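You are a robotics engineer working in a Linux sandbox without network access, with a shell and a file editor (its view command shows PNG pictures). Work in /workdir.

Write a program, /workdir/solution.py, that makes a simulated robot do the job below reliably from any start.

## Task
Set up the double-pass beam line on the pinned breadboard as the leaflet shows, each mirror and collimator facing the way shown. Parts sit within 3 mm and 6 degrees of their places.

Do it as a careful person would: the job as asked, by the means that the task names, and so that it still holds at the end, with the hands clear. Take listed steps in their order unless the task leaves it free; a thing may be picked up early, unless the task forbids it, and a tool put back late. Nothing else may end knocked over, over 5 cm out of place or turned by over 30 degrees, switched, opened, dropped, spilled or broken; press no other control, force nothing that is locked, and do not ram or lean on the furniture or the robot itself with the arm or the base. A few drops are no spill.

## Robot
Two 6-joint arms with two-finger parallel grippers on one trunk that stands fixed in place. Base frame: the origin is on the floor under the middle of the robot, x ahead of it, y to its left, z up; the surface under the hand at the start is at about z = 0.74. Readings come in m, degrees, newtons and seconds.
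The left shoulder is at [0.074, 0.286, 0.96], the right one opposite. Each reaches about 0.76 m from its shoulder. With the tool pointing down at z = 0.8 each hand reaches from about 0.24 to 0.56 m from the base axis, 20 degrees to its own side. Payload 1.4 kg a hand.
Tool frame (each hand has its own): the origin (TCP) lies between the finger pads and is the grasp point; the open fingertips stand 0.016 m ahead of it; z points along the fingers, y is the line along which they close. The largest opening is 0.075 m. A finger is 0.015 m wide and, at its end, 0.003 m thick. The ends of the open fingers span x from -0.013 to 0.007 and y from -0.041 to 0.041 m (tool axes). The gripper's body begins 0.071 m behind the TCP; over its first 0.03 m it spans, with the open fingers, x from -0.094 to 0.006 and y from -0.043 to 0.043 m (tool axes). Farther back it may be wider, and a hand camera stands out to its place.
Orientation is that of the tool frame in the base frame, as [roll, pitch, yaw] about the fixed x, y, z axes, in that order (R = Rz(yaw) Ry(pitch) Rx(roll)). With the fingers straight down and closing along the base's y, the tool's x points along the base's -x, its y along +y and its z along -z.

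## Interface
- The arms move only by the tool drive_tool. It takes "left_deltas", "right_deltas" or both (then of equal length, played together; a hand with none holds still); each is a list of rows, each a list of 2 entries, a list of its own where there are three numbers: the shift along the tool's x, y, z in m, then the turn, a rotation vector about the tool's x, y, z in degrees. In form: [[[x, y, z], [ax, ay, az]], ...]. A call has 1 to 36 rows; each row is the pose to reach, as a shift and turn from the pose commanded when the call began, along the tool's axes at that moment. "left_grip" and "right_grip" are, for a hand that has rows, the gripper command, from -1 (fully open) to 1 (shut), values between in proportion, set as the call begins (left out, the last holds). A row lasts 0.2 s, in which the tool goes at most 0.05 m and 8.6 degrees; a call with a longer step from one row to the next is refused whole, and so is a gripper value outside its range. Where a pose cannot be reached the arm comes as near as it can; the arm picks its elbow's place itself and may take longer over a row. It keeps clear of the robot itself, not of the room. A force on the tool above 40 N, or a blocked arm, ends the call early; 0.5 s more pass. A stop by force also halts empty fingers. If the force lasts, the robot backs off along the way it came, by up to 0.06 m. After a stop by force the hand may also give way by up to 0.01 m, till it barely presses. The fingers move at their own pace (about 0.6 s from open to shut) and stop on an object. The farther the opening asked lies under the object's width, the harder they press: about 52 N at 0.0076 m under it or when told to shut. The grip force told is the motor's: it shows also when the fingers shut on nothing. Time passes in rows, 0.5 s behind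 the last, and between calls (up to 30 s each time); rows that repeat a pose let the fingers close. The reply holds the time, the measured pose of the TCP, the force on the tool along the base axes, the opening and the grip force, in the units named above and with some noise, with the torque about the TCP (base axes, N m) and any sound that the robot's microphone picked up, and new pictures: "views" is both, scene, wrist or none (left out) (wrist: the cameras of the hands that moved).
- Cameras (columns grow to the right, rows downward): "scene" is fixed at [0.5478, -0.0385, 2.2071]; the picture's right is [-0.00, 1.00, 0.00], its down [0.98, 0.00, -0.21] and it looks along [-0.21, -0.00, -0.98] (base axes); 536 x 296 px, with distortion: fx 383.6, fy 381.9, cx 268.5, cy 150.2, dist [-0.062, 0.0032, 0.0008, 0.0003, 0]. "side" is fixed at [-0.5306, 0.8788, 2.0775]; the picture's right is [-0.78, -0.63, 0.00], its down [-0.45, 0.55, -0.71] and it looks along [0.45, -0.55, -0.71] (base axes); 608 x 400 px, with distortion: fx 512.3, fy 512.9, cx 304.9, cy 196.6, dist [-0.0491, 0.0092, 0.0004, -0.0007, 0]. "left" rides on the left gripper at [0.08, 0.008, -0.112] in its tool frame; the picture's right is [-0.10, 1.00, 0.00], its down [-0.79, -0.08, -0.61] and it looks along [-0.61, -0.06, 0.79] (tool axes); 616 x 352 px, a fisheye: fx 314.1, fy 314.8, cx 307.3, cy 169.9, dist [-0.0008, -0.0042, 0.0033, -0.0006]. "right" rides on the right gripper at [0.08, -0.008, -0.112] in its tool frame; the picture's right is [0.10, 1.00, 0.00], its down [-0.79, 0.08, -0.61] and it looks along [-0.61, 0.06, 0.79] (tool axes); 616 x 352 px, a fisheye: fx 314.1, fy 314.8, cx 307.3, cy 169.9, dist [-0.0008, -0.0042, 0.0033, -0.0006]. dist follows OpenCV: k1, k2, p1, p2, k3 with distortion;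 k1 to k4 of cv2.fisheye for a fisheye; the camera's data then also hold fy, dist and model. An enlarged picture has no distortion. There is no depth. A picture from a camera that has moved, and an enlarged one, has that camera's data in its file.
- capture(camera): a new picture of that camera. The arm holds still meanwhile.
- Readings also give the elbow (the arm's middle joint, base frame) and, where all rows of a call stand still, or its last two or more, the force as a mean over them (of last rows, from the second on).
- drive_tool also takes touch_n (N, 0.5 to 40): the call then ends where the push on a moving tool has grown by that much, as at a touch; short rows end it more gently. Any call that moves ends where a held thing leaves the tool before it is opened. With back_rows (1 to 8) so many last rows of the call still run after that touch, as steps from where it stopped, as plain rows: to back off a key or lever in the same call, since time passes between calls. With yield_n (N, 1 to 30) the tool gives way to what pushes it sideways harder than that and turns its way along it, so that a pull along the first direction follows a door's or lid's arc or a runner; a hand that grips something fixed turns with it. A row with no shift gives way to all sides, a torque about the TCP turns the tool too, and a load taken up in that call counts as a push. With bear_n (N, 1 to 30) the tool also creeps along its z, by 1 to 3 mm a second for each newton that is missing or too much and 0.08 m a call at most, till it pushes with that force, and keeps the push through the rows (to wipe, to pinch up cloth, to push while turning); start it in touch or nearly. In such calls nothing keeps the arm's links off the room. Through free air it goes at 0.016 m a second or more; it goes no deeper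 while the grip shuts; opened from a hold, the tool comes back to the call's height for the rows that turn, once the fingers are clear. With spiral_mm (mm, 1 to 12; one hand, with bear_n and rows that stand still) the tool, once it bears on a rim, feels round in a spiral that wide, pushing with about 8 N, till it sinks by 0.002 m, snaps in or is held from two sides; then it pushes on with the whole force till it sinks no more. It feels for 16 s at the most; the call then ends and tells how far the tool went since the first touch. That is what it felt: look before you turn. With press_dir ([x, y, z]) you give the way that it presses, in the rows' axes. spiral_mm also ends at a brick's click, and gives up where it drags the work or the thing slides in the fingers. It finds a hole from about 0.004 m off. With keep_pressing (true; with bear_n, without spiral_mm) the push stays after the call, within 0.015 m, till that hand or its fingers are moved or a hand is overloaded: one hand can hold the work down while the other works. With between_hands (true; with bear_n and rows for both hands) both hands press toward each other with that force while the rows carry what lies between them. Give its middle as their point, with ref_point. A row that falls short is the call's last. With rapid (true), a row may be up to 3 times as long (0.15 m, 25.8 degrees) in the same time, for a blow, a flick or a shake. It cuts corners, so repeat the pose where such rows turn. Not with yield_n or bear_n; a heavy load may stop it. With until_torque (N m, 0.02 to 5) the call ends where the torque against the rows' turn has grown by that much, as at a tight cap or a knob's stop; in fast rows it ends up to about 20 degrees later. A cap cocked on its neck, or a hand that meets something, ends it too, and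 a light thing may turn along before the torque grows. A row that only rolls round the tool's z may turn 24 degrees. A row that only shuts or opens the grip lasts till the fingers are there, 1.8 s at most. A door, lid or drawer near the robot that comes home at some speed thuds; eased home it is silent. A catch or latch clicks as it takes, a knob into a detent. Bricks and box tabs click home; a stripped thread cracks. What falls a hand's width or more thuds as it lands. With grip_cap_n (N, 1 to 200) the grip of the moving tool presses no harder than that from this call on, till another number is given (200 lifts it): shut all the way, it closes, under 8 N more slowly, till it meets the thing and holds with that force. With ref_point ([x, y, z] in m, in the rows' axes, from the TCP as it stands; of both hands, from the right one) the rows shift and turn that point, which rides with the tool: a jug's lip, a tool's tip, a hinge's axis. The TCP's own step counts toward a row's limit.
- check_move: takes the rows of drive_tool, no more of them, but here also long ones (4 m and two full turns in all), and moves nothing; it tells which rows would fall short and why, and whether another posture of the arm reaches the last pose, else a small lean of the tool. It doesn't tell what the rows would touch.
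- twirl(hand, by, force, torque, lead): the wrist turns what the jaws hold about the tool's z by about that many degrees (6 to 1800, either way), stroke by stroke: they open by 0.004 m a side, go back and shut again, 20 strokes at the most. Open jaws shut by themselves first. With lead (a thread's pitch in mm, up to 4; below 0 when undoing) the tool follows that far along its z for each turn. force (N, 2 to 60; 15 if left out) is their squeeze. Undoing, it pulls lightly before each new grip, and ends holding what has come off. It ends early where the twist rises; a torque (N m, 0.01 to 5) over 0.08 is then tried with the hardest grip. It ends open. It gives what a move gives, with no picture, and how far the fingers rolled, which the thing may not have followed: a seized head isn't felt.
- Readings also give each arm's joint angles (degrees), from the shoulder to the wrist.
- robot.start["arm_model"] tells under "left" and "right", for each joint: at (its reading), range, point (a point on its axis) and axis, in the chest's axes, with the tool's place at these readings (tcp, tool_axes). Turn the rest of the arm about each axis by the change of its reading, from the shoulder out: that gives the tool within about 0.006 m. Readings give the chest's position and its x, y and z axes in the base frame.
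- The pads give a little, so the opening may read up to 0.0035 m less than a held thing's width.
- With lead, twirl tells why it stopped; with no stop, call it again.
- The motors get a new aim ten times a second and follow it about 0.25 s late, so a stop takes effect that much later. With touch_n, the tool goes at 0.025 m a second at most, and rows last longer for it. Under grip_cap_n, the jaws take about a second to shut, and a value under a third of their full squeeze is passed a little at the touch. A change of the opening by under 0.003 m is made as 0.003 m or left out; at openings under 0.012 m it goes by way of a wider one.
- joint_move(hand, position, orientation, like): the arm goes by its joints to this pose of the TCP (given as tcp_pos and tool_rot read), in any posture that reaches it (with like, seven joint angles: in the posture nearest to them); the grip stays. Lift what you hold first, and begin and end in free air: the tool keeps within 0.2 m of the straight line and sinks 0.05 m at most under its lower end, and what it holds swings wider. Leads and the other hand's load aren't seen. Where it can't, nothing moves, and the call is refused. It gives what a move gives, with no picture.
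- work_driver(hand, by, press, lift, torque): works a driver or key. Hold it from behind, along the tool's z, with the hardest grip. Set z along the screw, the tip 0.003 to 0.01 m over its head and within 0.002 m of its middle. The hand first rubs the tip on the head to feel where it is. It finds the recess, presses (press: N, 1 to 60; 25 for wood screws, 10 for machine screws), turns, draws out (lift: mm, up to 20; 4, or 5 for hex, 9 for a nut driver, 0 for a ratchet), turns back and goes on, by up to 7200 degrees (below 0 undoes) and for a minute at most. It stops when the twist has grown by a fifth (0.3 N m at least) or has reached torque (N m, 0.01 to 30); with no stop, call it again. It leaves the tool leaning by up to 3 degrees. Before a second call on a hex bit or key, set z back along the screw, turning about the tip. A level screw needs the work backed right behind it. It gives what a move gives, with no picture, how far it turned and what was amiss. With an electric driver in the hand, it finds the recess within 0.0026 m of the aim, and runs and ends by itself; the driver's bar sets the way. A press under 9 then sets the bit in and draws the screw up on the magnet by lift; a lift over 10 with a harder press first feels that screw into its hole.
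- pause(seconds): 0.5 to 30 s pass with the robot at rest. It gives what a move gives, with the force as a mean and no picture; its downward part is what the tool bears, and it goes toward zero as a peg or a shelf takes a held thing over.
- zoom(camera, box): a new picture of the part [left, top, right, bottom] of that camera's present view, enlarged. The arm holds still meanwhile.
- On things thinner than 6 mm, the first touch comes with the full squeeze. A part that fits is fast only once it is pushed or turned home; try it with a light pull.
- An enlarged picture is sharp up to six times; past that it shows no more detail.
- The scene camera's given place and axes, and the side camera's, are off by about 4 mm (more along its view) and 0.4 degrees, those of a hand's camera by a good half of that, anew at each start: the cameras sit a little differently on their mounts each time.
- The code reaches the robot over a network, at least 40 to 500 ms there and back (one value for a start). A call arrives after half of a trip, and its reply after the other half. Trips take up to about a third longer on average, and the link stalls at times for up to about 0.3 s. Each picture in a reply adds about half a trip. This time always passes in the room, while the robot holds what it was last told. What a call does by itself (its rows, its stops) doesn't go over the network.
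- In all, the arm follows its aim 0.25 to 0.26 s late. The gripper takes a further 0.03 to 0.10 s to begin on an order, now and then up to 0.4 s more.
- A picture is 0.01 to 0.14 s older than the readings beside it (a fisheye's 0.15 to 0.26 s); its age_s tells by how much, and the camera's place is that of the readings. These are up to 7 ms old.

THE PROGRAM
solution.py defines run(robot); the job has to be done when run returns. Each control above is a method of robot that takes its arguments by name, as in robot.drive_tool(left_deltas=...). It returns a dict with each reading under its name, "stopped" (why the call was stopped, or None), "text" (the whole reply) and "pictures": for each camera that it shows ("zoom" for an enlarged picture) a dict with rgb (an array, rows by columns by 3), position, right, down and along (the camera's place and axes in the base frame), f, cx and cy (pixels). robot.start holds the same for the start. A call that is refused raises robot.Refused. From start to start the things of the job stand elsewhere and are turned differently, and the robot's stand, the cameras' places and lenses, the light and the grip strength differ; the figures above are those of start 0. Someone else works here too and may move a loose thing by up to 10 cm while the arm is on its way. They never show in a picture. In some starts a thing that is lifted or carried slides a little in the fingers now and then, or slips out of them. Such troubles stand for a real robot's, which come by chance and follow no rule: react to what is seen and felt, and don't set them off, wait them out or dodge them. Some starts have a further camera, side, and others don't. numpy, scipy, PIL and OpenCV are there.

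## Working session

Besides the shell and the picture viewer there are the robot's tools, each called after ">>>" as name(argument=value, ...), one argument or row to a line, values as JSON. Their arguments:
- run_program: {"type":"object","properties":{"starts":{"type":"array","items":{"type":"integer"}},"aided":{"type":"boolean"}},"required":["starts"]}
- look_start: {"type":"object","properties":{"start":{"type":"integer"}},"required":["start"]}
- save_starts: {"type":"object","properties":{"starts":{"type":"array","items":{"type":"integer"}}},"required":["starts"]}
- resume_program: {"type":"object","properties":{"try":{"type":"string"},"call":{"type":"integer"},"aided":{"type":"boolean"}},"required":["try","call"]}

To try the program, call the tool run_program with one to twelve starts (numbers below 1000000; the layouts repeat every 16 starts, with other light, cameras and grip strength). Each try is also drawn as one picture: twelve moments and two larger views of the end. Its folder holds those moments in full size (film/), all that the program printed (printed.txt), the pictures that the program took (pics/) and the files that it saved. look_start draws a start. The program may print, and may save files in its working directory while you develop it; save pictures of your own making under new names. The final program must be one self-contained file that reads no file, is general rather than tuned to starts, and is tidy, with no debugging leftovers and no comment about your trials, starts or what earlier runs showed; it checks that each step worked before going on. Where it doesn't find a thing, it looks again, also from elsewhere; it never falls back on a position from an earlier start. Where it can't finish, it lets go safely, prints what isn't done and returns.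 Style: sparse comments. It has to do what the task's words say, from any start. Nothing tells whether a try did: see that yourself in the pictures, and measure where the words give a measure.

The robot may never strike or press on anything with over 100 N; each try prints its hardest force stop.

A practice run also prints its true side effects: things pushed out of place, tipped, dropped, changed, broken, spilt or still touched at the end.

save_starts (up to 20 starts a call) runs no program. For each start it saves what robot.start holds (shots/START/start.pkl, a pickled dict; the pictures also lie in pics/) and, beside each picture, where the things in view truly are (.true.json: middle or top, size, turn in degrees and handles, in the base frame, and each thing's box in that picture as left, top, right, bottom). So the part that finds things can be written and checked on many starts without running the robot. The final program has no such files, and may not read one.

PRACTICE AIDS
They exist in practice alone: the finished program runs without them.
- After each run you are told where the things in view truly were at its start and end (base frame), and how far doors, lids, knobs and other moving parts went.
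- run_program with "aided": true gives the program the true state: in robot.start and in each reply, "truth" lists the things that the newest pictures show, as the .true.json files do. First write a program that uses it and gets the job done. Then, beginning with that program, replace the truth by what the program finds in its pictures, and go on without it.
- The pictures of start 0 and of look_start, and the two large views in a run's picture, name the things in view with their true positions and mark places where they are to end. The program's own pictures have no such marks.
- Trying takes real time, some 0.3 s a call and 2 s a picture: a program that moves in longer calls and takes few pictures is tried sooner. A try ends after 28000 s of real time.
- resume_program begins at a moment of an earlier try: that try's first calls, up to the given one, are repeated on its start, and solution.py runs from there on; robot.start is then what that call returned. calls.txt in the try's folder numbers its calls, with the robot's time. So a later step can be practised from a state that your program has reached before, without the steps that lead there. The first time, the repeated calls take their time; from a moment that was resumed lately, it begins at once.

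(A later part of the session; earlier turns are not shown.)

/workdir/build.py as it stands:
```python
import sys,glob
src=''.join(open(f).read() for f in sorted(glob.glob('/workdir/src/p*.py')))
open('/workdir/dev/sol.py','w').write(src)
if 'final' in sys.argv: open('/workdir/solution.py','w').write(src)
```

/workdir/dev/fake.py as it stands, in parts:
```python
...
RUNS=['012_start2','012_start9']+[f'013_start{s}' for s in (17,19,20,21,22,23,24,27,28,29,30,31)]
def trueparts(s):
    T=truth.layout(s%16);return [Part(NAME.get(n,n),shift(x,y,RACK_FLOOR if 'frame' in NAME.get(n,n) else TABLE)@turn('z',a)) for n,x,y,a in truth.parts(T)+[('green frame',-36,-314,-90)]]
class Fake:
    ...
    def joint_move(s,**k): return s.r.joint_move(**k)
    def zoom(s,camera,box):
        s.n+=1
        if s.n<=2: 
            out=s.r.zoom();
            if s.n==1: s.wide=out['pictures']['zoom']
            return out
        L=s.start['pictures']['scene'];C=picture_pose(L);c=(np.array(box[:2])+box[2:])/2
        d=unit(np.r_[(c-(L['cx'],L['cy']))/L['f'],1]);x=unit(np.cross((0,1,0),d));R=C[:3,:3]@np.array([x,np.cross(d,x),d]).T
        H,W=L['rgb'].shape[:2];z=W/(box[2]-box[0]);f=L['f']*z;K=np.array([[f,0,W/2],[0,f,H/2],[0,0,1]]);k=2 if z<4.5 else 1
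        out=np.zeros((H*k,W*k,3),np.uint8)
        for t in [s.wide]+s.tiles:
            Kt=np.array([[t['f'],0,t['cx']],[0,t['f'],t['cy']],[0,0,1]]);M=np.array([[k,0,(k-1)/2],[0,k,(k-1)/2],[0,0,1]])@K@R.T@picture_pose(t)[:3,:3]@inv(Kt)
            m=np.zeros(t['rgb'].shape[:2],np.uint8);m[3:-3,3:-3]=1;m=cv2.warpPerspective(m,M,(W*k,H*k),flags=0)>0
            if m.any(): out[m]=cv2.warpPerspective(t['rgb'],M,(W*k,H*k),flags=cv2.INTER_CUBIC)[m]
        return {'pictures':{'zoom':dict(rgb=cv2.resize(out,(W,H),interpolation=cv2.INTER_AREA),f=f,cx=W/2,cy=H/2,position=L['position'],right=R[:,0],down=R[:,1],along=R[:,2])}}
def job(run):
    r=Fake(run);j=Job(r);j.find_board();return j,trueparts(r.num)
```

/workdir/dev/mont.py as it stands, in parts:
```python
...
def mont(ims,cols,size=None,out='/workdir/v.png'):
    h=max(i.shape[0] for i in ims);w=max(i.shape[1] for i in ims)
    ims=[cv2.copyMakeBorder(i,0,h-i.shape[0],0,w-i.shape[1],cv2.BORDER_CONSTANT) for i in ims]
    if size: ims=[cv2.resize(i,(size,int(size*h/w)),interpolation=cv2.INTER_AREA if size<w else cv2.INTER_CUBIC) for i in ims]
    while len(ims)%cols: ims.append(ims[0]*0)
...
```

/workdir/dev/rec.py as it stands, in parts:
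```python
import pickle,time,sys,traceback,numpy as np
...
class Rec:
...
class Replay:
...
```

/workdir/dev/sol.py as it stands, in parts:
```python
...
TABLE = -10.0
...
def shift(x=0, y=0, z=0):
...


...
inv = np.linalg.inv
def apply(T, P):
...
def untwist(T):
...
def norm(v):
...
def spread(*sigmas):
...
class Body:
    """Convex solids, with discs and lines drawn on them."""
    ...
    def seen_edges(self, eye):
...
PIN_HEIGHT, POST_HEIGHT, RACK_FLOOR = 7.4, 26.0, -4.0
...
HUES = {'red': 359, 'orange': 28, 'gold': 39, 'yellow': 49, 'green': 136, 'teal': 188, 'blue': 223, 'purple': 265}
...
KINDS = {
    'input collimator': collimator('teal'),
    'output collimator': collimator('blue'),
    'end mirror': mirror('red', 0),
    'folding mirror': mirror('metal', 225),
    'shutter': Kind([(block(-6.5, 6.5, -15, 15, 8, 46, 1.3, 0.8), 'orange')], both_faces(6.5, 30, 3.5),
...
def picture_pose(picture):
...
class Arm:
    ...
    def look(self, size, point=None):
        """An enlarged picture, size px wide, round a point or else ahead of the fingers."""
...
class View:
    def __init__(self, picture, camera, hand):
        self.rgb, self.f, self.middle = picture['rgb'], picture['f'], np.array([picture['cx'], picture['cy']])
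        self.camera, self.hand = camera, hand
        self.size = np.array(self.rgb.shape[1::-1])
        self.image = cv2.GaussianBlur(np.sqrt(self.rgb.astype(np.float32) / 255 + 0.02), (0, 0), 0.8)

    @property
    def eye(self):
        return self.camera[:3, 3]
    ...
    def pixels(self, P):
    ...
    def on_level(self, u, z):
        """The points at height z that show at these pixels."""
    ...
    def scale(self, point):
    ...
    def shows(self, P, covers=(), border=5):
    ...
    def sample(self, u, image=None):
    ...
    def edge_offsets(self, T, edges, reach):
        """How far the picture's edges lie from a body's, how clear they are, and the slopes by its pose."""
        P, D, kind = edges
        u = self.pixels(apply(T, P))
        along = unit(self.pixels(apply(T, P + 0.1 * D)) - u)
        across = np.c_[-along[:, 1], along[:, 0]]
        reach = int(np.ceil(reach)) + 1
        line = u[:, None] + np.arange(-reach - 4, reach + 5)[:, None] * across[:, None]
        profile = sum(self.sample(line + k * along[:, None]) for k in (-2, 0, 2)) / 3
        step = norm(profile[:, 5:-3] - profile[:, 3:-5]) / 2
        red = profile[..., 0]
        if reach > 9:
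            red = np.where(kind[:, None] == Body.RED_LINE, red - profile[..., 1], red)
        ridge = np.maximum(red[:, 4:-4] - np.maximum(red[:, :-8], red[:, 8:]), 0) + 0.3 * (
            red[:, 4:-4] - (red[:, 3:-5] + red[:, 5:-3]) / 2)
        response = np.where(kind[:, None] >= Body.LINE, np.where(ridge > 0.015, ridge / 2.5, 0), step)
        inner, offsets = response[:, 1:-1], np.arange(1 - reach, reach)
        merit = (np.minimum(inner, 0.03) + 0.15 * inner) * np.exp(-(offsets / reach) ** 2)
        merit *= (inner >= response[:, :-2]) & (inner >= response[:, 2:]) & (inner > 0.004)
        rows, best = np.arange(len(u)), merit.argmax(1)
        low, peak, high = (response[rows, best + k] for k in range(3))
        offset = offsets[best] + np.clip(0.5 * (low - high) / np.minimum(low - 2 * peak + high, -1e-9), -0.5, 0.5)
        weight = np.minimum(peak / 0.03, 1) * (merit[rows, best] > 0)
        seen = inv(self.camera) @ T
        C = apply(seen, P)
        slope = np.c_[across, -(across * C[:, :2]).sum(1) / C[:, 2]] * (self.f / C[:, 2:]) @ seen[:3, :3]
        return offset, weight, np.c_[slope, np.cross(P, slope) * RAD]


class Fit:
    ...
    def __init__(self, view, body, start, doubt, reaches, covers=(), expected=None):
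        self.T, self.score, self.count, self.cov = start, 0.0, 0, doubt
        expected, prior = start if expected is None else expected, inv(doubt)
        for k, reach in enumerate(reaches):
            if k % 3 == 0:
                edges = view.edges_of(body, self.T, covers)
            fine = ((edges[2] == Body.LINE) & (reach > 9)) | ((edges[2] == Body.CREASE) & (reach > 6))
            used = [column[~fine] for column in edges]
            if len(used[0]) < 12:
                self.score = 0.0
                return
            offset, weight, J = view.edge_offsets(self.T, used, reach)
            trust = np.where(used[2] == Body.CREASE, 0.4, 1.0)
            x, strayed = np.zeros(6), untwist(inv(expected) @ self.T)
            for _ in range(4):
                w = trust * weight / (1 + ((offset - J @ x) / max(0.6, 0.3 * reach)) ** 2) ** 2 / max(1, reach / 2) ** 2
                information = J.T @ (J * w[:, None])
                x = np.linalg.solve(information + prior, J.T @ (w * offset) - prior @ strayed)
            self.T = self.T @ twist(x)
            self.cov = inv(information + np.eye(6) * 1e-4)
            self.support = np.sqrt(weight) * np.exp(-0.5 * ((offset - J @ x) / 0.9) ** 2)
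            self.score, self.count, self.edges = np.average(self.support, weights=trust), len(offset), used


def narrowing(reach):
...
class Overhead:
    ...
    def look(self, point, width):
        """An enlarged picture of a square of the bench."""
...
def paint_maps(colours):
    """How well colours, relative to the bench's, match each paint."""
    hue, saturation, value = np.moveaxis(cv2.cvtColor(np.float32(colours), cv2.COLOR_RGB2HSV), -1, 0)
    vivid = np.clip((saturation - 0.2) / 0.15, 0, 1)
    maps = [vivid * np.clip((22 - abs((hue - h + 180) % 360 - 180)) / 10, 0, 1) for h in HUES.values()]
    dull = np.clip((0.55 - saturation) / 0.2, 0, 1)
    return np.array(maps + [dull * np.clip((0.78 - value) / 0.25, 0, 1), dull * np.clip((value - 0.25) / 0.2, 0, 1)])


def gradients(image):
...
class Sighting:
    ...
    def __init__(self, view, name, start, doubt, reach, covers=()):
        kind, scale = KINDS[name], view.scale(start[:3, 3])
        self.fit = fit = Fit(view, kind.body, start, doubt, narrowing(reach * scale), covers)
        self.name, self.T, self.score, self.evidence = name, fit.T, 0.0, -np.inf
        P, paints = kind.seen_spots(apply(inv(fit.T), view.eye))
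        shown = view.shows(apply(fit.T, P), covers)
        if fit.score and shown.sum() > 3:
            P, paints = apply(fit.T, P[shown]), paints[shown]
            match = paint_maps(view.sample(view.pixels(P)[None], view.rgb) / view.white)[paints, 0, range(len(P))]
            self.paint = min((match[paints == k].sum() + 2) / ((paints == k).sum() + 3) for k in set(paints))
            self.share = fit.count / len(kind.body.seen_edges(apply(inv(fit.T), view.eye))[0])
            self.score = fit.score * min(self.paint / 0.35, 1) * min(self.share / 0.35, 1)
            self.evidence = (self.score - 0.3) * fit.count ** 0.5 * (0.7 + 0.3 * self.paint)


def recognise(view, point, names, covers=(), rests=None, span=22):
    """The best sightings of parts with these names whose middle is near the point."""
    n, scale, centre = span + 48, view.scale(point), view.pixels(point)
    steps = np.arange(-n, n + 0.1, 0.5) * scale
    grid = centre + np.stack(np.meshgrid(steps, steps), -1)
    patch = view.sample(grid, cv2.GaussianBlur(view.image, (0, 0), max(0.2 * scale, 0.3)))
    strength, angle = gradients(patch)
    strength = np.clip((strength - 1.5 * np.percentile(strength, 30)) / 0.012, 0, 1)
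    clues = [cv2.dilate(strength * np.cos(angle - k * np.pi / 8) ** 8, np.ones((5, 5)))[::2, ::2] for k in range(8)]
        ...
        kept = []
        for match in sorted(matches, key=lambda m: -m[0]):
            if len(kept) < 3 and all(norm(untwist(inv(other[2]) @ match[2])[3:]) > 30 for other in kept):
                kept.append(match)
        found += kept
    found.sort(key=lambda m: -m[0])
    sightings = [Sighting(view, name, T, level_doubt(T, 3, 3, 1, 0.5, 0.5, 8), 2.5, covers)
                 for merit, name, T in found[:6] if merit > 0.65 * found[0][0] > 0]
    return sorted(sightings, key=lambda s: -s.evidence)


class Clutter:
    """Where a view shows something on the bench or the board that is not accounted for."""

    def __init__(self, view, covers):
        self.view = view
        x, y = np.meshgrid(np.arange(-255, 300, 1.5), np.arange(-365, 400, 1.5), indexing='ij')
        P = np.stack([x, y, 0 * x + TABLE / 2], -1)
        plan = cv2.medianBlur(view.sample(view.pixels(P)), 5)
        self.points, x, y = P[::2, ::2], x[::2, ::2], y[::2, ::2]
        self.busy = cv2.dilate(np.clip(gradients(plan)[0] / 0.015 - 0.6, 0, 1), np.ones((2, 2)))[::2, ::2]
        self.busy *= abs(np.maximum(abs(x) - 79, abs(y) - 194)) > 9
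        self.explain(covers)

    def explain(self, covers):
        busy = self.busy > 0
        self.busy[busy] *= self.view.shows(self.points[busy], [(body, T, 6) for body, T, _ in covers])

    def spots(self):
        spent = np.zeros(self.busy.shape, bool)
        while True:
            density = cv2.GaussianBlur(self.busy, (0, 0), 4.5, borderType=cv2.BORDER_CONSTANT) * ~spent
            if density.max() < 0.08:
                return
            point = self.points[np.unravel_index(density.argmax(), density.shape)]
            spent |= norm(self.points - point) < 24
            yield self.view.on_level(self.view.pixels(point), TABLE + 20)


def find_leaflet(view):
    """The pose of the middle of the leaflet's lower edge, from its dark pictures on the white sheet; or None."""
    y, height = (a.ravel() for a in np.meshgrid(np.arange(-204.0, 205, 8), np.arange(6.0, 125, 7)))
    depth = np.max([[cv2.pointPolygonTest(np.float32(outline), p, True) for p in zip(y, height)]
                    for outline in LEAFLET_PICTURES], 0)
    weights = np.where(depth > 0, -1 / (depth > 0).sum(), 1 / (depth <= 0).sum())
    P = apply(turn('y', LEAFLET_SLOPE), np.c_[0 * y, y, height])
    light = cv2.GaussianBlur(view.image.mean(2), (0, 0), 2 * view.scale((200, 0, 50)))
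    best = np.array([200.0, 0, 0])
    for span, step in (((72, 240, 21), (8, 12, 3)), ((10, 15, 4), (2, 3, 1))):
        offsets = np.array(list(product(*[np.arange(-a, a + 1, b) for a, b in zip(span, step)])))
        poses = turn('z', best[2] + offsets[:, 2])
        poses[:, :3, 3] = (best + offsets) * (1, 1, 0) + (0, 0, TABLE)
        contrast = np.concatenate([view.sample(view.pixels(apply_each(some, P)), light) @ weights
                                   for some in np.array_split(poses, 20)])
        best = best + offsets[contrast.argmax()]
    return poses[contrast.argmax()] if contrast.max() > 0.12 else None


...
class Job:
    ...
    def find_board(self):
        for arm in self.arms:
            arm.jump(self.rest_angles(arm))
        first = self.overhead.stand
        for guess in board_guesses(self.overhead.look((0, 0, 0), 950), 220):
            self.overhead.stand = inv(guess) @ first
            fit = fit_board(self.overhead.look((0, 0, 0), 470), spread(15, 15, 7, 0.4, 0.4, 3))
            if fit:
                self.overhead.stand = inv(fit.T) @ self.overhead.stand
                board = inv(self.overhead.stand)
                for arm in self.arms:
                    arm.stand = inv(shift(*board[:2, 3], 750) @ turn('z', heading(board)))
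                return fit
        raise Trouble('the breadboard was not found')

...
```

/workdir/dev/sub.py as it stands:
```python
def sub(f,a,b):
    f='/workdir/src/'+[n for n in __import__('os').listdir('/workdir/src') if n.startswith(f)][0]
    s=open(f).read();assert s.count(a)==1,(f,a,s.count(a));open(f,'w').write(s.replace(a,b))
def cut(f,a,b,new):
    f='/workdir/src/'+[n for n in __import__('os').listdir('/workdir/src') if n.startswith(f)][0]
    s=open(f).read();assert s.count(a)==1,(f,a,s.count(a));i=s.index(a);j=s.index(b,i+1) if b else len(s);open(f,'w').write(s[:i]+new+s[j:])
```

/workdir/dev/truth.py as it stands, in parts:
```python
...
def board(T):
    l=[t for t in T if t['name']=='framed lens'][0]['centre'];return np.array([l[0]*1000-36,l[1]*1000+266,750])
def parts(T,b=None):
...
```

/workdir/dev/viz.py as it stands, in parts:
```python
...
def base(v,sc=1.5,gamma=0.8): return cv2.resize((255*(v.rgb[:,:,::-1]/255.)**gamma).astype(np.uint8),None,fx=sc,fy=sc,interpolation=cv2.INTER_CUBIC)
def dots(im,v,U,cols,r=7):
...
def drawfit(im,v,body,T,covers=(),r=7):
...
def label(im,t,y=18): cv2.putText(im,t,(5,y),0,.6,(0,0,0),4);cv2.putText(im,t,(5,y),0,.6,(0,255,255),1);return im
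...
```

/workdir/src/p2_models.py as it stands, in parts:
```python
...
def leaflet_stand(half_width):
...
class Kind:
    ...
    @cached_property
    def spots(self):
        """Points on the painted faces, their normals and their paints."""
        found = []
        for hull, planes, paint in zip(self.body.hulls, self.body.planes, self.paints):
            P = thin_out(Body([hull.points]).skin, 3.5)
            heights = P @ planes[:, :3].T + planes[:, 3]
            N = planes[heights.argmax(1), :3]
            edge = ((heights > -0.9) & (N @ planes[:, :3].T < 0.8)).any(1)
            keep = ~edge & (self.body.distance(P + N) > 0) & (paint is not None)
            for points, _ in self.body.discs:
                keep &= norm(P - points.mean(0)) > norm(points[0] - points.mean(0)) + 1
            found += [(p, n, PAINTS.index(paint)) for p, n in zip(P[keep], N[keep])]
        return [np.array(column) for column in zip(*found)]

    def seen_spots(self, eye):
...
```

```bash
kill -- -$(cat /tmp/bash_jobs.1000/e9016e2de0ef/pid); cd /workdir/dev; cat > t11.py <<'E'
from fake import *
j,P=job('013_start23');ims=[]
for p in P[:13]+P[-1:]:
    v=j.overhead.look(p.middle,190);S=recognise(v,p.middle,[p.name],(),lambda n:[shift(z=p.T[2,3])]);s=S[0]
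    print(p.name,p.T[:2,3].round(),(s.T-p.T)[:3,3].round(1),end='; ')
    im=drawfit(base(v,4),v,p.kind.body,s.T,r=10);u=v.pixels(p.middle)*4;h=int(4*40*v.scale(p.middle));ims.append(cv2.resize(cv2.getRectSubPix(im,(2*h,2*h),tuple(map(float,u))),(380,380),interpolation=cv2.INTER_AREA))
v=j.overhead.look((0,0,0),300);ims.append(cv2.resize(drawfit(base(v,2),v,BOARD,np.eye(4))[:,240:828],(380,380),interpolation=cv2.INTER_AREA))
mont(ims,5)
E
python3 t11.py
```

```text
input collimator [ 29. 268.] [-5.4 -0.8 -0.5]; isolator [-187. -129.] [-5.8  0.5 -0.3]; splitter [-52. 340.] [-5.1 -1.1 -0.1]; modulator [ 131. -214.] [-7.1  0.8 -0.4]; iris [-182.  144.] [-3.6 -0.5 -0.2]; end mirror [-73. 251.] [-5.3 -0.2 -0.2]; folding mirror [-211. -305.] [-4.7  0.9 -0.4]; shutter [-224.  276.] [-4.9 -0.9  0. ]; output collimator [-134.  -44.] [-5.3 -0.1 -0.4]; holder [-167.   73.] [-5.1  0.1 -0.6]; holder [-128.  368.] [-4.3 -1.5 -0.6]; holder [103. 333.] [-7.4 -1.9 -0.3]; holder [-164. -205.] [-5.3  0.7 -0.4]; green frame [ -36. -314.] [-5.9  1.3 -0.1]; 
```

View /workdir/v.png

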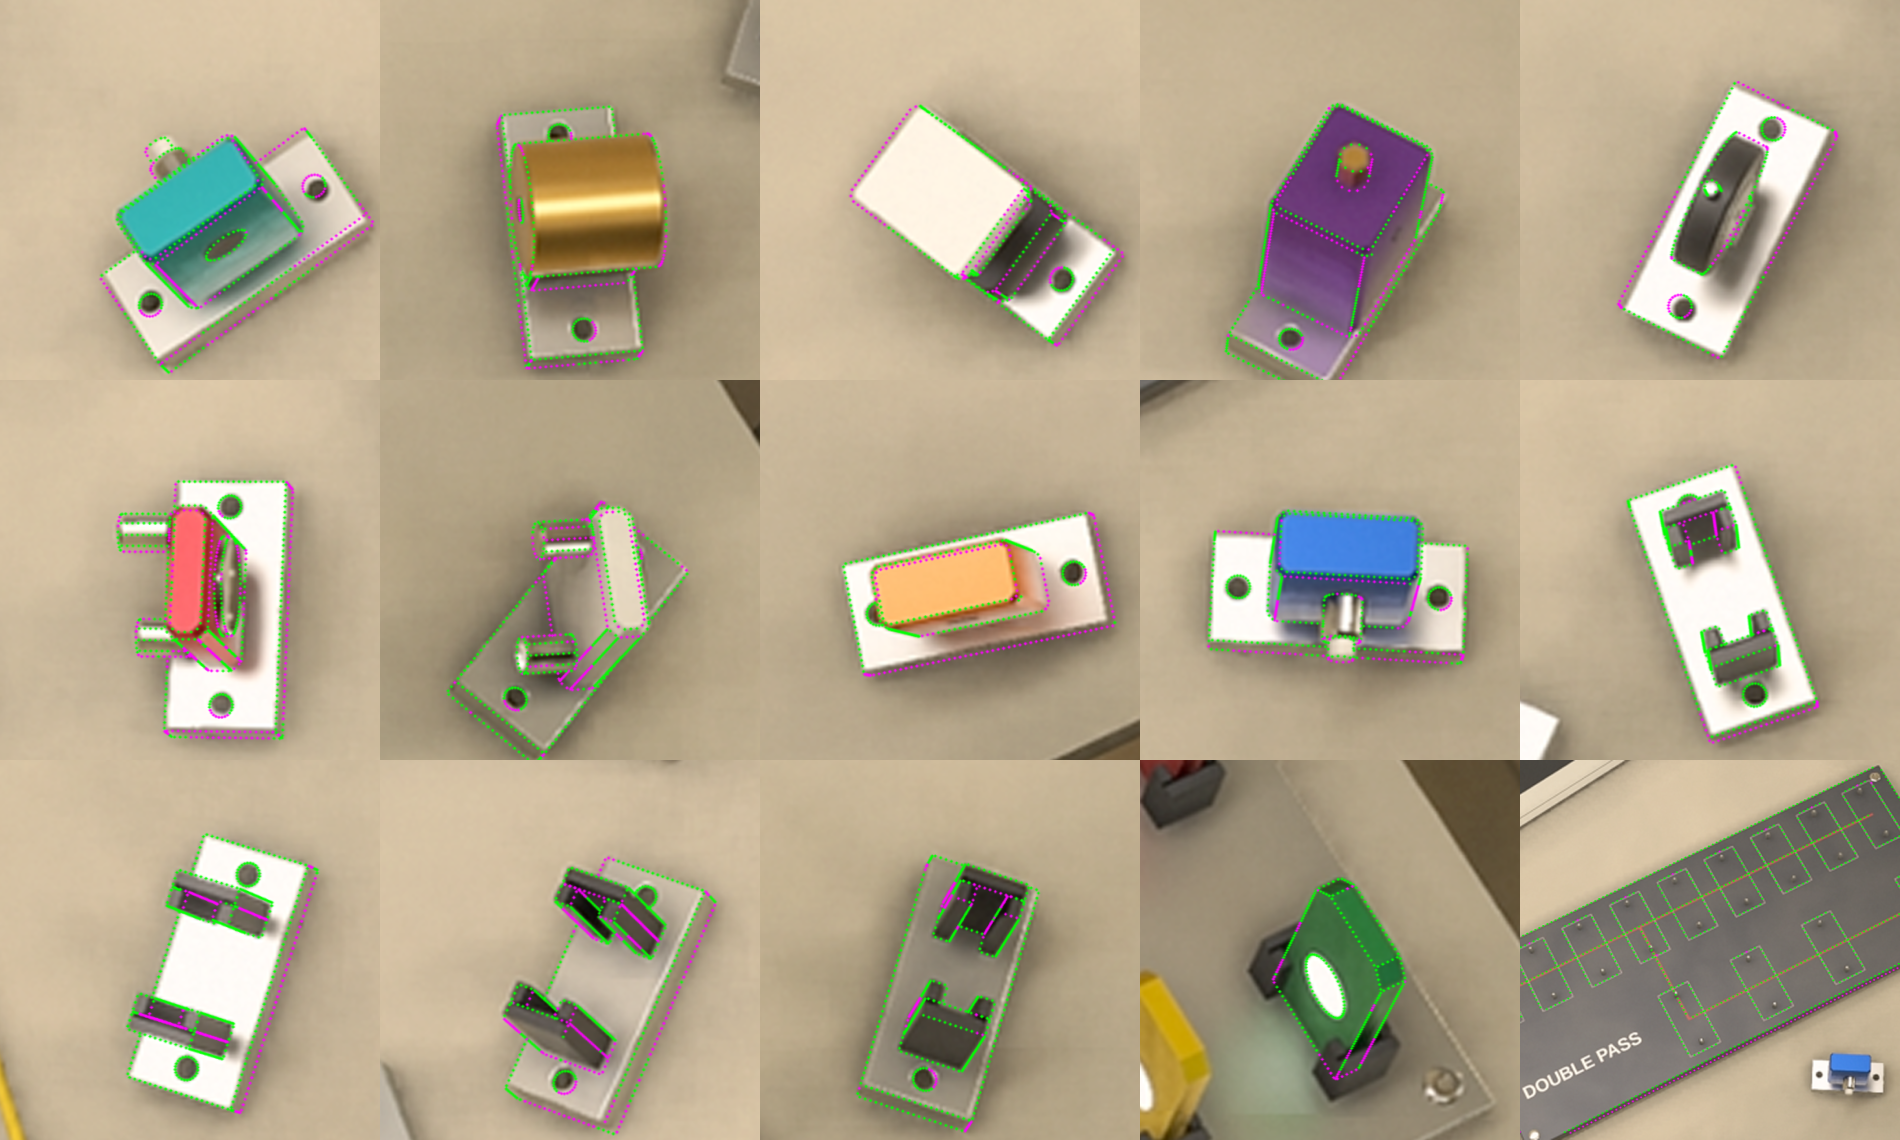

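```bash
cd /workdir/dev; sed -i 's/l\[0\]\*1000-36/l[0]*1000-30.7/' truth.py; sed -i "s/('green frame',-36,-314,-90)/('green frame',-41.3,-314,-90)/" fake.py t6.py; python3 - <<'E'
from sub import *
sub('p4a',"""        profile = sum(self.sample(line + k * along[:, None]) for k in (-2, 0, 2)) / 3
""","""        lanes = np.array([self.sample(line + k * along[:, None]) for k in (-2, 0, 2)])
        profile = lanes.mean(0)
""")
sub('p4a',"""        weight = np.minimum(peak / 0.03, 1) * (merit[rows, best] > 0)
""","""        askew = norm(lanes[2, rows, best + 5] - lanes[0, rows, best + 5]) / 4
        weight = np.clip((peak - 1.5 * askew - self.grain) / 0.02, 0, 1) * (merit[rows, best] > 0)
""")
sub('p4a',"(inner > 0.004)","(inner > self.grain)")
sub('p4a',"""(0, 0), 0.8)

""","""(0, 0), 0.8)
        self.grain = 1.3 * np.percentile(norm(self.image[::4, 2::4][:, :99] - self.image[::4, ::4][:, :99]), 30) / 2

""")
sub('p4a',"np.exp(-0.5 * ((offset - J @ x) / 0.9) ** 2)","np.exp(-0.5 * ((offset - J @ x) / 1.1) ** 2)")
sub('p4b',"""    return sorted(sightings, key=lambda s: -s.evidence)
""","""    strength *= cv2.resize(np.float32(shown), strength.shape) > 0.9
    for sighting in sightings:
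        body, (inside, drawn) = KINDS[sighting.name].body, np.zeros((2, *strength.shape), np.uint8)
        corners, edges = (((view.pixels(apply(sighting.T, P)) - centre) / scale + n) * 2
                          for P in (body.corners, body.seen_edges(apply(inv(sighting.T), view.eye))[0]))
        cv2.fillConvexPoly(inside, cv2.convexHull(np.int32(corners)), 1)
        drawn[tuple(np.int32(edges.round().clip(0, len(drawn) - 1)).T[::-1])] = 1
        near = cv2.dilate(inside, np.ones((21, 21))) * strength ** 2
        sighting.explained = (near * (cv2.distanceTransform(1 - drawn, cv2.DIST_L2, 3) < 3.5)).sum() / (near.sum() + 50)
    return sorted(sightings, key=lambda s: -s.score * s.explained)
""")
cut('p4b',"    def spots(self):","def find_leaflet",'''    def spots(self):
        spent = np.zeros(self.busy.shape, bool)
        while True:
            density = cv2.GaussianBlur(self.busy, (0, 0), 4.5, borderType=cv2.BORDER_CONSTANT)
            density *= (density >= cv2.dilate(density, np.ones((5, 5)))) & ~spent
            if density.max() < 0.08:
                return
            point = self.points[np.unravel_index(density.argmax(), density.shape)]
            spent |= norm(self.points - point) < 15
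            self.level = density.max()
            yield self.view.on_level(self.view.pixels(point), TABLE + 15)


''')
E
python3 ../build.py
cat > t10.py <<'E'
from fake import *
import sys
def rests(n): return [shift(z=RACK_FLOOR if 'frame' in n else TABLE)]
def good(s,p):
    d=untwist(inv(p.T)@s.T);y=d[5]
    if p.kind.twofold: y=(y+90)%180-90
    return s.name==p.name and norm(d[:2])<5 and abs(y)<12
R=[]
for run in RUNS[int(sys.argv[1])::2]:
    j,P=job(run);L=find_leaflet(j.overhead.look((220,-20,60),560));found=[];cov=lambda:[(KINDS[s.name].body,s.T,1.5) for s in found];left=list(P);tried=[]
    for x,y in product((-130,130),(-240,20,280)):
        C=Clutter(j.overhead.look((x,y,0),440),cov()+[(leaflet_stand(215),L,0)])
        for pt in C.spots():
            if any(norm(pt-t)<12 for t in tried): continue
            tried.append(pt);v=j.overhead.look(pt,190);S=recognise(v,pt,list(KINDS),cov(),rests);hit=None
            for k,s in enumerate(S):
                g=[p for p in left if good(s,p)];flip=any(s.name==p.name and norm(p.T[:3,3]-s.T[:3,3])<14 for p in left)
                R.append((run,s.name,k,'good' if g else 'flip' if flip else 'bad',s.score,s.explained,s.paint,s.evidence,C.level,*pt[:2]))
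                if g and not hit: hit=(s,g[0])
            if hit: found.append(hit[0]);left.remove(hit[1]);C.explain(cov()[-1:])
    print(run,len(tried),[p.name for p in left],end='; ',flush=True)
pickle.dump(R,open(f'/tmp/R{sys.argv[1]}.pkl','wb'))
E
cat > t10s.py <<'E'
import pickle,numpy as np
np.set_printoptions(precision=2,suppress=True,linewidth=200)
R=pickle.load(open('/tmp/R0.pkl','rb'))+pickle.load(open('/tmp/R1.pkl','rb'))
print('\nnot first',[(r[0][9:],r[1]) for i,r in enumerate(R) if r[3]=='good' and r[2]>0 and R[i-r[2]][3]!='good'])
for n in sorted({r[1] for r in R}):
    g=np.array([r[4:9] for r in R if r[1]==n and r[3]=='good' and r[2]==0]);b=np.array([r[4:9] for r in R if r[1]==n and r[3]=='bad' and r[2]==0]+[[0]*5])
    print(f'{n:18}',len(g),'min',g.min(0),np.sort(g[:,0]*g[:,1])[:3],'bad',len(b),b.max(0)[:2],np.sort(b[:,0]*b[:,1])[::-1][:3])
E
export OMP_NUM_THREADS=1 OPENBLAS_NUM_THREADS=1; time (timeout 560 python3 t10.py 0 > /tmp/a 2>&1 & timeout 560 python3 t10.py 1 > /tmp/b 2>&1; wait); tail -c 900 /tmp/a /tmp/b; python3 t10s.py
```

```text
==> /tmp/a <==
Traceback (most recent call last):
  File "/workdir/dev/t10.py", line 18, in <module>
    R.append((run,s.name,k,'good' if g else 'flip' if flip else 'bad',s.score,s.explained,s.paint,s.evidence,C.level,*pt[:2]))
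                                                                                          ^^^^^^^
AttributeError: 'Sighting' object has no attribute 'paint'

==> /tmp/b <==
012_start9 69 []; Traceback (most recent call last):
  File "/workdir/dev/t10.py", line 10, in <module>
    j,P=job(run);L=find_leaflet(j.overhead.look((220,-20,60),560));found=[];cov=lambda:[(KINDS[s.name].body,s.T,1.5) for s in found];left=list(P);tried=[]
        ~~~^^^^^
  File "/workdir/dev/fake.py", line 28, in job
    r=Fake(run);j=Job(r);j.find_board();return j,trueparts(r.num)
                         ~~~~~~~~~~~~^^
  File "/workdir/dev/sol.py", line 1119, in find_board
    raise Trouble('the breadboard was not found')
sol.Trouble: the breadboard was not found
real	0m39.137s
user	0m54.359s
sys	0m0.532s
Traceback (most recent call last):
  File "/workdir/dev/t10s.py", line 3, in <module>
    R=pickle.load(open('/tmp/R0.pkl','rb'))+pickle.load(open('/tmp/R1.pkl','rb'))
                  ~~~~^^^^^^^^^^^^^^^^^^^^
FileNotFoundError: [Errno 2] No such file or directory: '/tmp/R0.pkl'
```

```bash
cd /workdir/dev; cat > t12.py <<'E'
from fake import *
for run in RUNS:
    r=Fake(run);r.r.joint_move();r.r.joint_move();r.zoom(0,0);p=r.zoom(0,0)['pictures']['zoom'];stand=pickle.load(open(f'/workdir/runs/{run}/tiles.pkl','rb'))[1]
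    j=Job(r);j.overhead.stand=stand;out=[]
    for v in (View(p,stand@picture_pose(p),[]),j.overhead.look((0,0,0),300)):
        f=Fit(v,BOARD,np.eye(4),spread(15,15,7,.4,.4,3),narrowing(3));_,D,K=f.edges
        out+=[v.grain*100,f.score]+[f.support[(K==2)&(abs(D[:,k])>.9)].mean() for k in(0,1)]
    print(run[9:],np.array(out))
E
python3 t12.py
```

```text
2 [0.22 0.74 0.69 0.26 0.18 0.85 0.86 0.87]
9 [0.19 0.77 0.74 0.28 0.14 0.87 0.88 0.86]
17 [0.25 0.74 0.68 0.31 0.19 0.84 0.91 0.9 ]
19 [0.21 0.64 0.55 0.16 0.14 0.83 0.84 0.77]
20 [0.38 0.72 0.64 0.43 0.26 0.83 0.84 0.81]
21 [0.24 0.79 0.72 0.48 0.17 0.83 0.87 0.85]
22 [0.25 0.8  0.75 0.46 0.21 0.87 0.87 0.9 ]
23 [0.21 0.78 0.75 0.45 0.15 0.85 0.88 0.91]
24 [0.31 0.72 0.6  0.36 0.2  0.72 0.83 0.67]
27 [0.24 0.77 0.68 0.41 0.17 0.83 0.85 0.84]
28 [0.37 0.71 0.64 0.35 0.24 0.86 0.87 0.9 ]
29 [0.27 0.76 0.67 0.42 0.23 0.85 0.86 0.9 ]
30 [0.19 0.76 0.69 0.44 0.16 0.83 0.87 0.82]
31 [0.22 0.74 0.66 0.5  0.16 0.83 0.87 0.91]
```

```bash
cd /workdir/dev; python3 - <<'E'
from sub import *
sub('p6',"self.overhead.look((0, 0, 0), 470)","self.overhead.look((0, 0, 0), 320)")
sub('p4b',"self.name, self.T, self.score, self.evidence = name, fit.T, 0.0, -np.inf","self.name, self.T, self.score, self.paint, self.evidence = name, fit.T, 0.0, 0, 0")
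E
sed -i 's/if s.n<=2: /if s.n<=1:/' fake.py; python3 ../build.py
export OMP_NUM_THREADS=1 OPENBLAS_NUM_THREADS=1; time (timeout 560 python3 t10.py 0 > /tmp/a 2>&1 & timeout 560 python3 t10.py 1 > /tmp/b 2>&1; wait); tail -c 700 /tmp/a /tmp/b; python3 t10s.py
```

```text
==> /tmp/a <==
012_start2 77 ['red frame']; 013_start17 73 []; 013_start20 66 []; 013_start22 69 []; 013_start24 73 ['red frame']; 013_start28 61 []; 013_start30 72 []; 
==> /tmp/b <==
012_start9 70 []; 013_start19 70 []; 013_start21 70 []; 013_start23 80 []; 013_start27 66 []; 013_start29 73 []; 013_start31 79 []; 
not first [('9', 'input collimator')]
blue frame         14 min [0.54 0.4  0.77 2.72 0.74] [0.22 0.26 0.27] bad 20 [0.53 0.72] [0.35 0.28 0.26]
end mirror         14 min [0.46 0.59 0.89 3.81 0.13] [0.31 0.33 0.34] bad 19 [0.37 0.76] [0.23 0.18 0.16]
folding mirror     14 min [0.5  0.58 0.98 4.51 0.75] [0.32 0.33 0.33] bad 46 [0.38 0.76] [0.22 0.22 0.18]
green frame        14 min [0.51 0.42 0.86 3.29 0.74] [0.29 0.31 0.33] bad 1 [0 0] [0]
holder             56 min [0.34 0.45 0.42 0.77 0.19] [0.15 0.27 0.28] bad 53 [0.41 0.75] [0.24 0.22 0.21]
input collimator   13 min [0.57 0.55 0.78 6.25 0.36] [0.39 0.39 0.39] bad 8 [0.6  0.58] [0.28 0.23 0.2 ]
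iris               14 min [0.52 0.47 0.87 4.31 0.39] [0.26 0.28 0.3 ] bad 201 [0.49 0.78] [0.35 0.34 0.34]
isolator           14 min [0.48 0.36 0.69 2.79 0.74] [0.17 0.22 0.23] bad 11 [0.31 0.7 ] [0.18 0.16 0.14]
modulator          14 min [0.49 0.55 0.75 4.38 0.7 ] [0.28 0.32 0.34] bad 7 [0.39 0.65] [0.23 0.23 0.19]
output collimator  14 min [0.52 0.52 0.9  5.23 0.8 ] [0.31 0.34 0.35] bad 10 [0.4  0.55] [0.19 0.19 0.19]
red frame          12 min [0.6  0.42 0.86 3.98 0.79] [0.27 0.34 0.35] bad 19 [0.42 0.63] [0.23 0.22 0.16]
shutter            14 min [0.33 0.51 0.2  0.43 0.52] [0.22 0.34 0.35] bad 7 [0.42 0.72] [0.22 0.16 0.14]
splitter           14 min [0.54 0.53 0.8  5.08 0.31] [0.3  0.34 0.36] bad 326 [0.58 0.78] [0.39 0.37 0.36]
yellow frame       14 min [0.51 0.4  0.77 2.4  0.73] [0.22 0.23 0.27] bad 40 [0.88 0.71] [0.61 0.58 0.57]
real	5m10.076s
user	10m2.976s
sys	0m1.773s
```

```bash
cd /workdir/dev; cat > t13.py <<'E'
from fake import *
R=pickle.load(open('/tmp/R0.pkl','rb'))+pickle.load(open('/tmp/R1.pkl','rb'))
def rests(n): return [shift(z=RACK_FLOOR if 'frame' in n else TABLE)]
im=np.full((600,800,3),255,np.uint8);cv2.rectangle(im,(410-194,320-79),(410+194,320+79),(0,0,0))
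for r in R:
    if r[2]==0 and r[3]=='bad': cv2.circle(im,(int(410-r[-1]),int(320-r[-2])),int(2+8*r[8]),(0,0,255) if r[4]>.45 else (200,100,0))
ims=[]
def show(r):
    j,P=job(r[0]);pt=np.r_[r[-2:],5];v=j.overhead.look(pt,190);s=recognise(v,pt,[r[1]],(),rests)[0]
    i=drawfit(base(v,3),v,KINDS[s.name].body,s.T,r=10);u=v.pixels(pt)*3;h=int(3*50*v.scale(pt));ims.append(label(cv2.resize(cv2.getRectSubPix(i,(2*h,2*h),tuple(map(float,u))),(200,200),interpolation=cv2.INTER_AREA),f'{r[1][:9]} {r[4]:.2f}'))
for n in('splitter','iris','yellow frame','blue frame','input collimator'):
    for r in sorted([r for r in R if r[1]==n and r[2]==0 and r[3]=='bad'],key=lambda r:-r[4])[:(3 if n in('splitter','iris','yellow frame') else 1)]: show(r)
for r in sorted([r for r in R if r[2]==0 and r[3]=='good'],key=lambda r:r[4])[:4]: show(r)
mont(ims,5);cv2.imwrite('../v.png',np.hstack([im,cv2.imread('../v.png')]))
E
python3 t13.py
```

```text
(no output)
```

View /workdir/v.png

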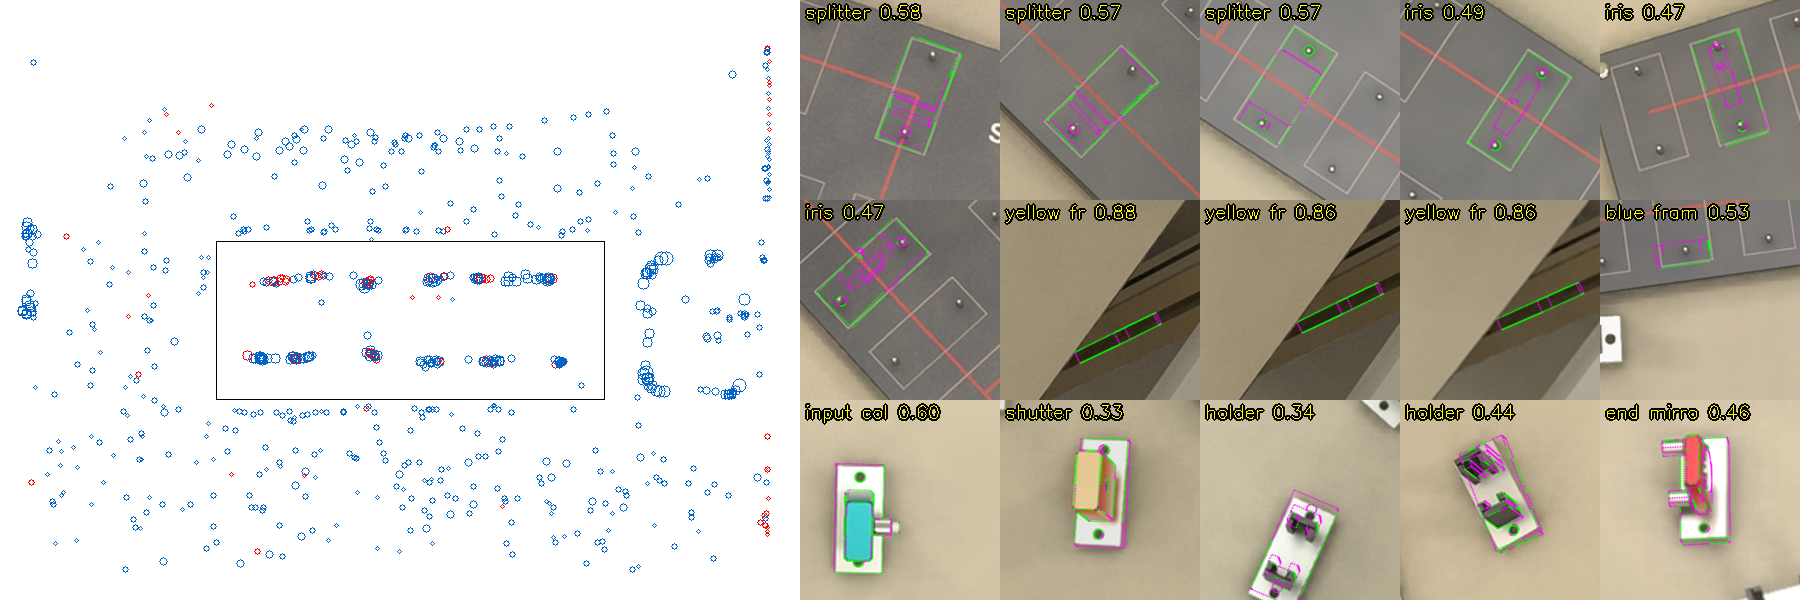

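```bash
cd /workdir/dev; python3 - <<'E'
from sub import *
cut('p4b',"    vivid = np.clip((saturation - 0.2)","    dull =","""    warm = np.clip((saturation - 0.09) / 0.1, 0, 1) * np.clip((value - 0.35) / 0.15, 0, 1)
    cool = np.clip((saturation - 0.25) / 0.12, 0, 1)
    maps = [(cool if 90 < h < 330 else warm) * np.clip((22 - abs((hue - h + 180) % 360 - 180)) / 10, 0, 1)
            for h in HUES.values()]
""")
cut('p4b',"        self.name, self.T, self.score, self.paint","def recognise",'''        self.name, self.T, self.score = name, fit.T, 0.0
        eye = apply(inv(fit.T), view.eye)
        P, paints = kind.seen_spots(eye)
        shown = view.shows(apply(fit.T, P), covers)
        if fit.score and shown.sum() > 3:
            P, paints = apply(fit.T, P[shown]), paints[shown]
            match = paint_maps(view.sample(view.pixels(P)[None], view.rgb) / view.white)[paints, 0, range(len(P))]
            paint = min((match[paints == k].sum() + 2) / ((paints == k).sum() + 3) for k in set(paints))
            places, _, kinds = fit.edges
            weights = np.where(kinds == Body.CREASE, 0.4, 1) * np.where(places[:, 2] > 8.5, 1, 0.4)
            share = fit.count / len(kind.body.seen_edges(eye)[0])
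            self.score = np.average(fit.support, weights=weights) * min(paint / 0.35, 1) * min(share / 0.35, 1)


''')
sub('p4b',"-s.score * s.explained)","-s.score * s.explained ** 0.5)")
cut('p4b',"class Clutter:","def find_leaflet",'''class Clutter:
    """Where a view shows something on the bench or the board that is not accounted for."""

    def __init__(self, view, covers):
        x, y = np.meshgrid(np.arange(-250, 300, 1.5), np.arange(-358, 400, 1.5), indexing='ij')
        P = np.stack([x, y, 0 * x + TABLE / 2], -1)
        plan = cv2.medianBlur(view.sample(view.pixels(P)), 5)
        edges = cv2.dilate(np.clip(gradients(plan)[0] / 0.015 - 0.6, 0, 1), np.ones((2, 2)))[::2, ::2]
        self.view, self.points, plan = view, P[::2, ::2], plan[::2, ::2]
        outside = np.maximum(abs(x) - 79, abs(y) - 194)[::2, ::2]
        shown = view.shows(self.points.reshape(-1, 3), covers).reshape(outside.shape)
        board = shown & (outside < -7)
        self.busy = edges * (shown & (outside > 9))
        if board.any():
            self.busy[board] = np.clip(norm(plan[board] - np.median(plan[board], 0)) / 0.1 - 1, 0, 1)
        self.open = view.shows(self.points.reshape(-1, 3), border=25 * view.scale((0, 0, 0))).reshape(outside.shape)
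        self.explain(covers)

    def explain(self, covers):
        busy = self.busy > 0
        self.busy[busy] *= self.view.shows(self.points[busy], [(body, T, 6) for body, T, _ in covers])

    def dismiss(self, point):
        self.open &= norm(self.points - self.view.on_level(self.view.pixels(point), TABLE / 2)) > 15

    def spot(self, least):
        density = cv2.GaussianBlur(self.busy, (0, 0), 4.5, borderType=cv2.BORDER_CONSTANT)
        density *= (density >= cv2.dilate(density, np.ones((5, 5)))) & self.open
        point = self.points[np.unravel_index(density.argmax(), density.shape)]
        return self.view.on_level(self.view.pixels(point), TABLE + 15) if density.max() > least else None


''')
E
python3 ../build.py
cat > t10.py <<'E'
from fake import *
import sys
def rests(n): return [shift(z=RACK_FLOOR if 'frame' in n else TABLE)]
def good(s,p):
    d=untwist(inv(p.T)@s.T);y=d[5]
    if p.kind.twofold: y=(y+90)%180-90
    return s.name==p.name and norm(d[:2])<4 and abs(y)<8
R=[]
for run in RUNS[int(sys.argv[1])::2]:
    j,P=job(run);L=find_leaflet(j.overhead.look((220,-20,60),560));found=[];cov=lambda:[(KINDS[s.name].body,s.T,1.5) for s in found];left=list(P);tried=[];n=0
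    for x,y in product((-130,130),(-240,20,280)):
        C=Clutter(j.overhead.look((x,y,0),460),cov()+[(leaflet_stand(215),L,0)])
        for t in tried: C.dismiss(t)
        while (pt:=C.spot(.25)) is not None:
            n+=1;v=j.overhead.look(pt,190);S=recognise(v,pt,list(KINDS),cov(),rests);hit=None
            for k,s in enumerate(S):
                g=[p for p in left if good(s,p)];flip=any(s.name==p.name and norm(p.T[:3,3]-s.T[:3,3])<14 for p in left)
                R.append((run,s.name,k,'good' if g else 'flip' if flip else 'bad',s.score,s.explained,0,0,.5,*pt[:2]))
                if g and not hit: hit=(s,g[0])
            if hit: found.append(hit[0]);left.remove(hit[1]);C.explain(cov()[-1:])
            else: C.dismiss(pt);tried.append(pt)
    print(run[9:],n,[p.name for p in left],end='; ',flush=True)
pickle.dump(R,open(f'/tmp/R{sys.argv[1]}.pkl','wb'))
E
sed -i 's/g.min(0),np.sort(g\[:,0\]\*g\[:,1\])\[:3\]/np.sort(g[:,0])[:3],g[:,1].min().round(2)/; s/b.max(0)\[:2\],np.sort(b\[:,0\]\*b\[:,1\])\[::-1\]\[:3\]/np.sort(b[:,0])[::-1][:3]/' t10s.py
export OMP_NUM_THREADS=1 OPENBLAS_NUM_THREADS=1; time (timeout 560 python3 t10.py 0 > /tmp/a 2>&1 & timeout 560 python3 t10.py 1 > /tmp/b 2>&1; wait); tail -c 700 /tmp/a /tmp/b; python3 t10s.py
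```

```text
==> /tmp/a <==
2 29 ['red frame']; 17 27 []; 20 29 ['input collimator']; 22 28 []; 24 28 ['red frame', 'yellow frame']; 28 27 []; 30 31 []; 
==> /tmp/b <==
9 29 []; 19 27 []; 21 29 []; 23 27 []; 27 27 ['red frame', 'blue frame']; 29 32 []; 31 27 []; 
not first []
blue frame         13 min [0.57 0.63 0.65] 0.4 bad 2 [0.15 0.  ]
end mirror         14 min [0.46 0.48 0.49] 0.59 bad 5 [0.28 0.22 0.21]
folding mirror     14 min [0.48 0.53 0.53] 0.58 bad 26 [0.31 0.3  0.26]
green frame        14 min [0.43 0.63 0.64] 0.43 bad 1 [0]
holder             56 min [0.48 0.52 0.54] 0.52 bad 11 [0.5  0.33 0.32]
input collimator   13 min [0.59 0.62 0.63] 0.55 bad 2 [0.27 0.  ]
iris               14 min [0.52 0.56 0.57] 0.46 bad 26 [0.32 0.31 0.3 ]
isolator           14 min [0.42 0.54 0.55] 0.38 bad 3 [0.33 0.31 0.  ]
modulator          14 min [0.53 0.59 0.61] 0.55 bad 1 [0]
output collimator  14 min [0.58 0.59 0.6 ] 0.52 bad 3 [0.23 0.22 0.  ]
red frame          11 min [0.64 0.66 0.69] 0.53 bad 8 [0.52 0.32 0.3 ]
shutter            14 min [0.61 0.63 0.63] 0.52 bad 2 [0.16 0.  ]
splitter           14 min [0.54 0.54 0.57] 0.53 bad 81 [0.43 0.4  0.38]
yellow frame       13 min [0.48 0.61 0.69] 0.4 bad 2 [0.26 0.  ]
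real	2m14.660s
user	4m25.571s
sys	0m1.551s
```

```bash
cd /workdir/dev; cat > t13.py <<'E'
from fake import *
R=pickle.load(open('/tmp/R0.pkl','rb'))+pickle.load(open('/tmp/R1.pkl','rb'))
def rests(n): return [shift(z=RACK_FLOOR if 'frame' in n else TABLE)]
ims=[]
for run,n in(('012_start2','red frame'),('013_start24','red frame'),('013_start27','red frame'),('013_start20','input collimator')):
    j,P=job(run);p=[p for p in P if p.name==n][0];v=j.overhead.look(p.middle,190);S=recognise(v,p.middle,[n],(),rests);s=S[0]
    i=drawfit(base(v,1.6),v,KINDS[s.name].body,s.T,r=8)
    pts=np.array([(*r[-2:],5) for r in R if r[0]==run and r[2]==0]);dots(i,v,v.pixels(pts),[(0,0,255)]*99,30)
    ims.append(label(i,f'{n} {s.score:.2f} {untwist(inv(p.T)@s.T)[[0,1,5]]}'))
mont(ims,2)
E
python3 t13.py
```

```text
(no output)
```

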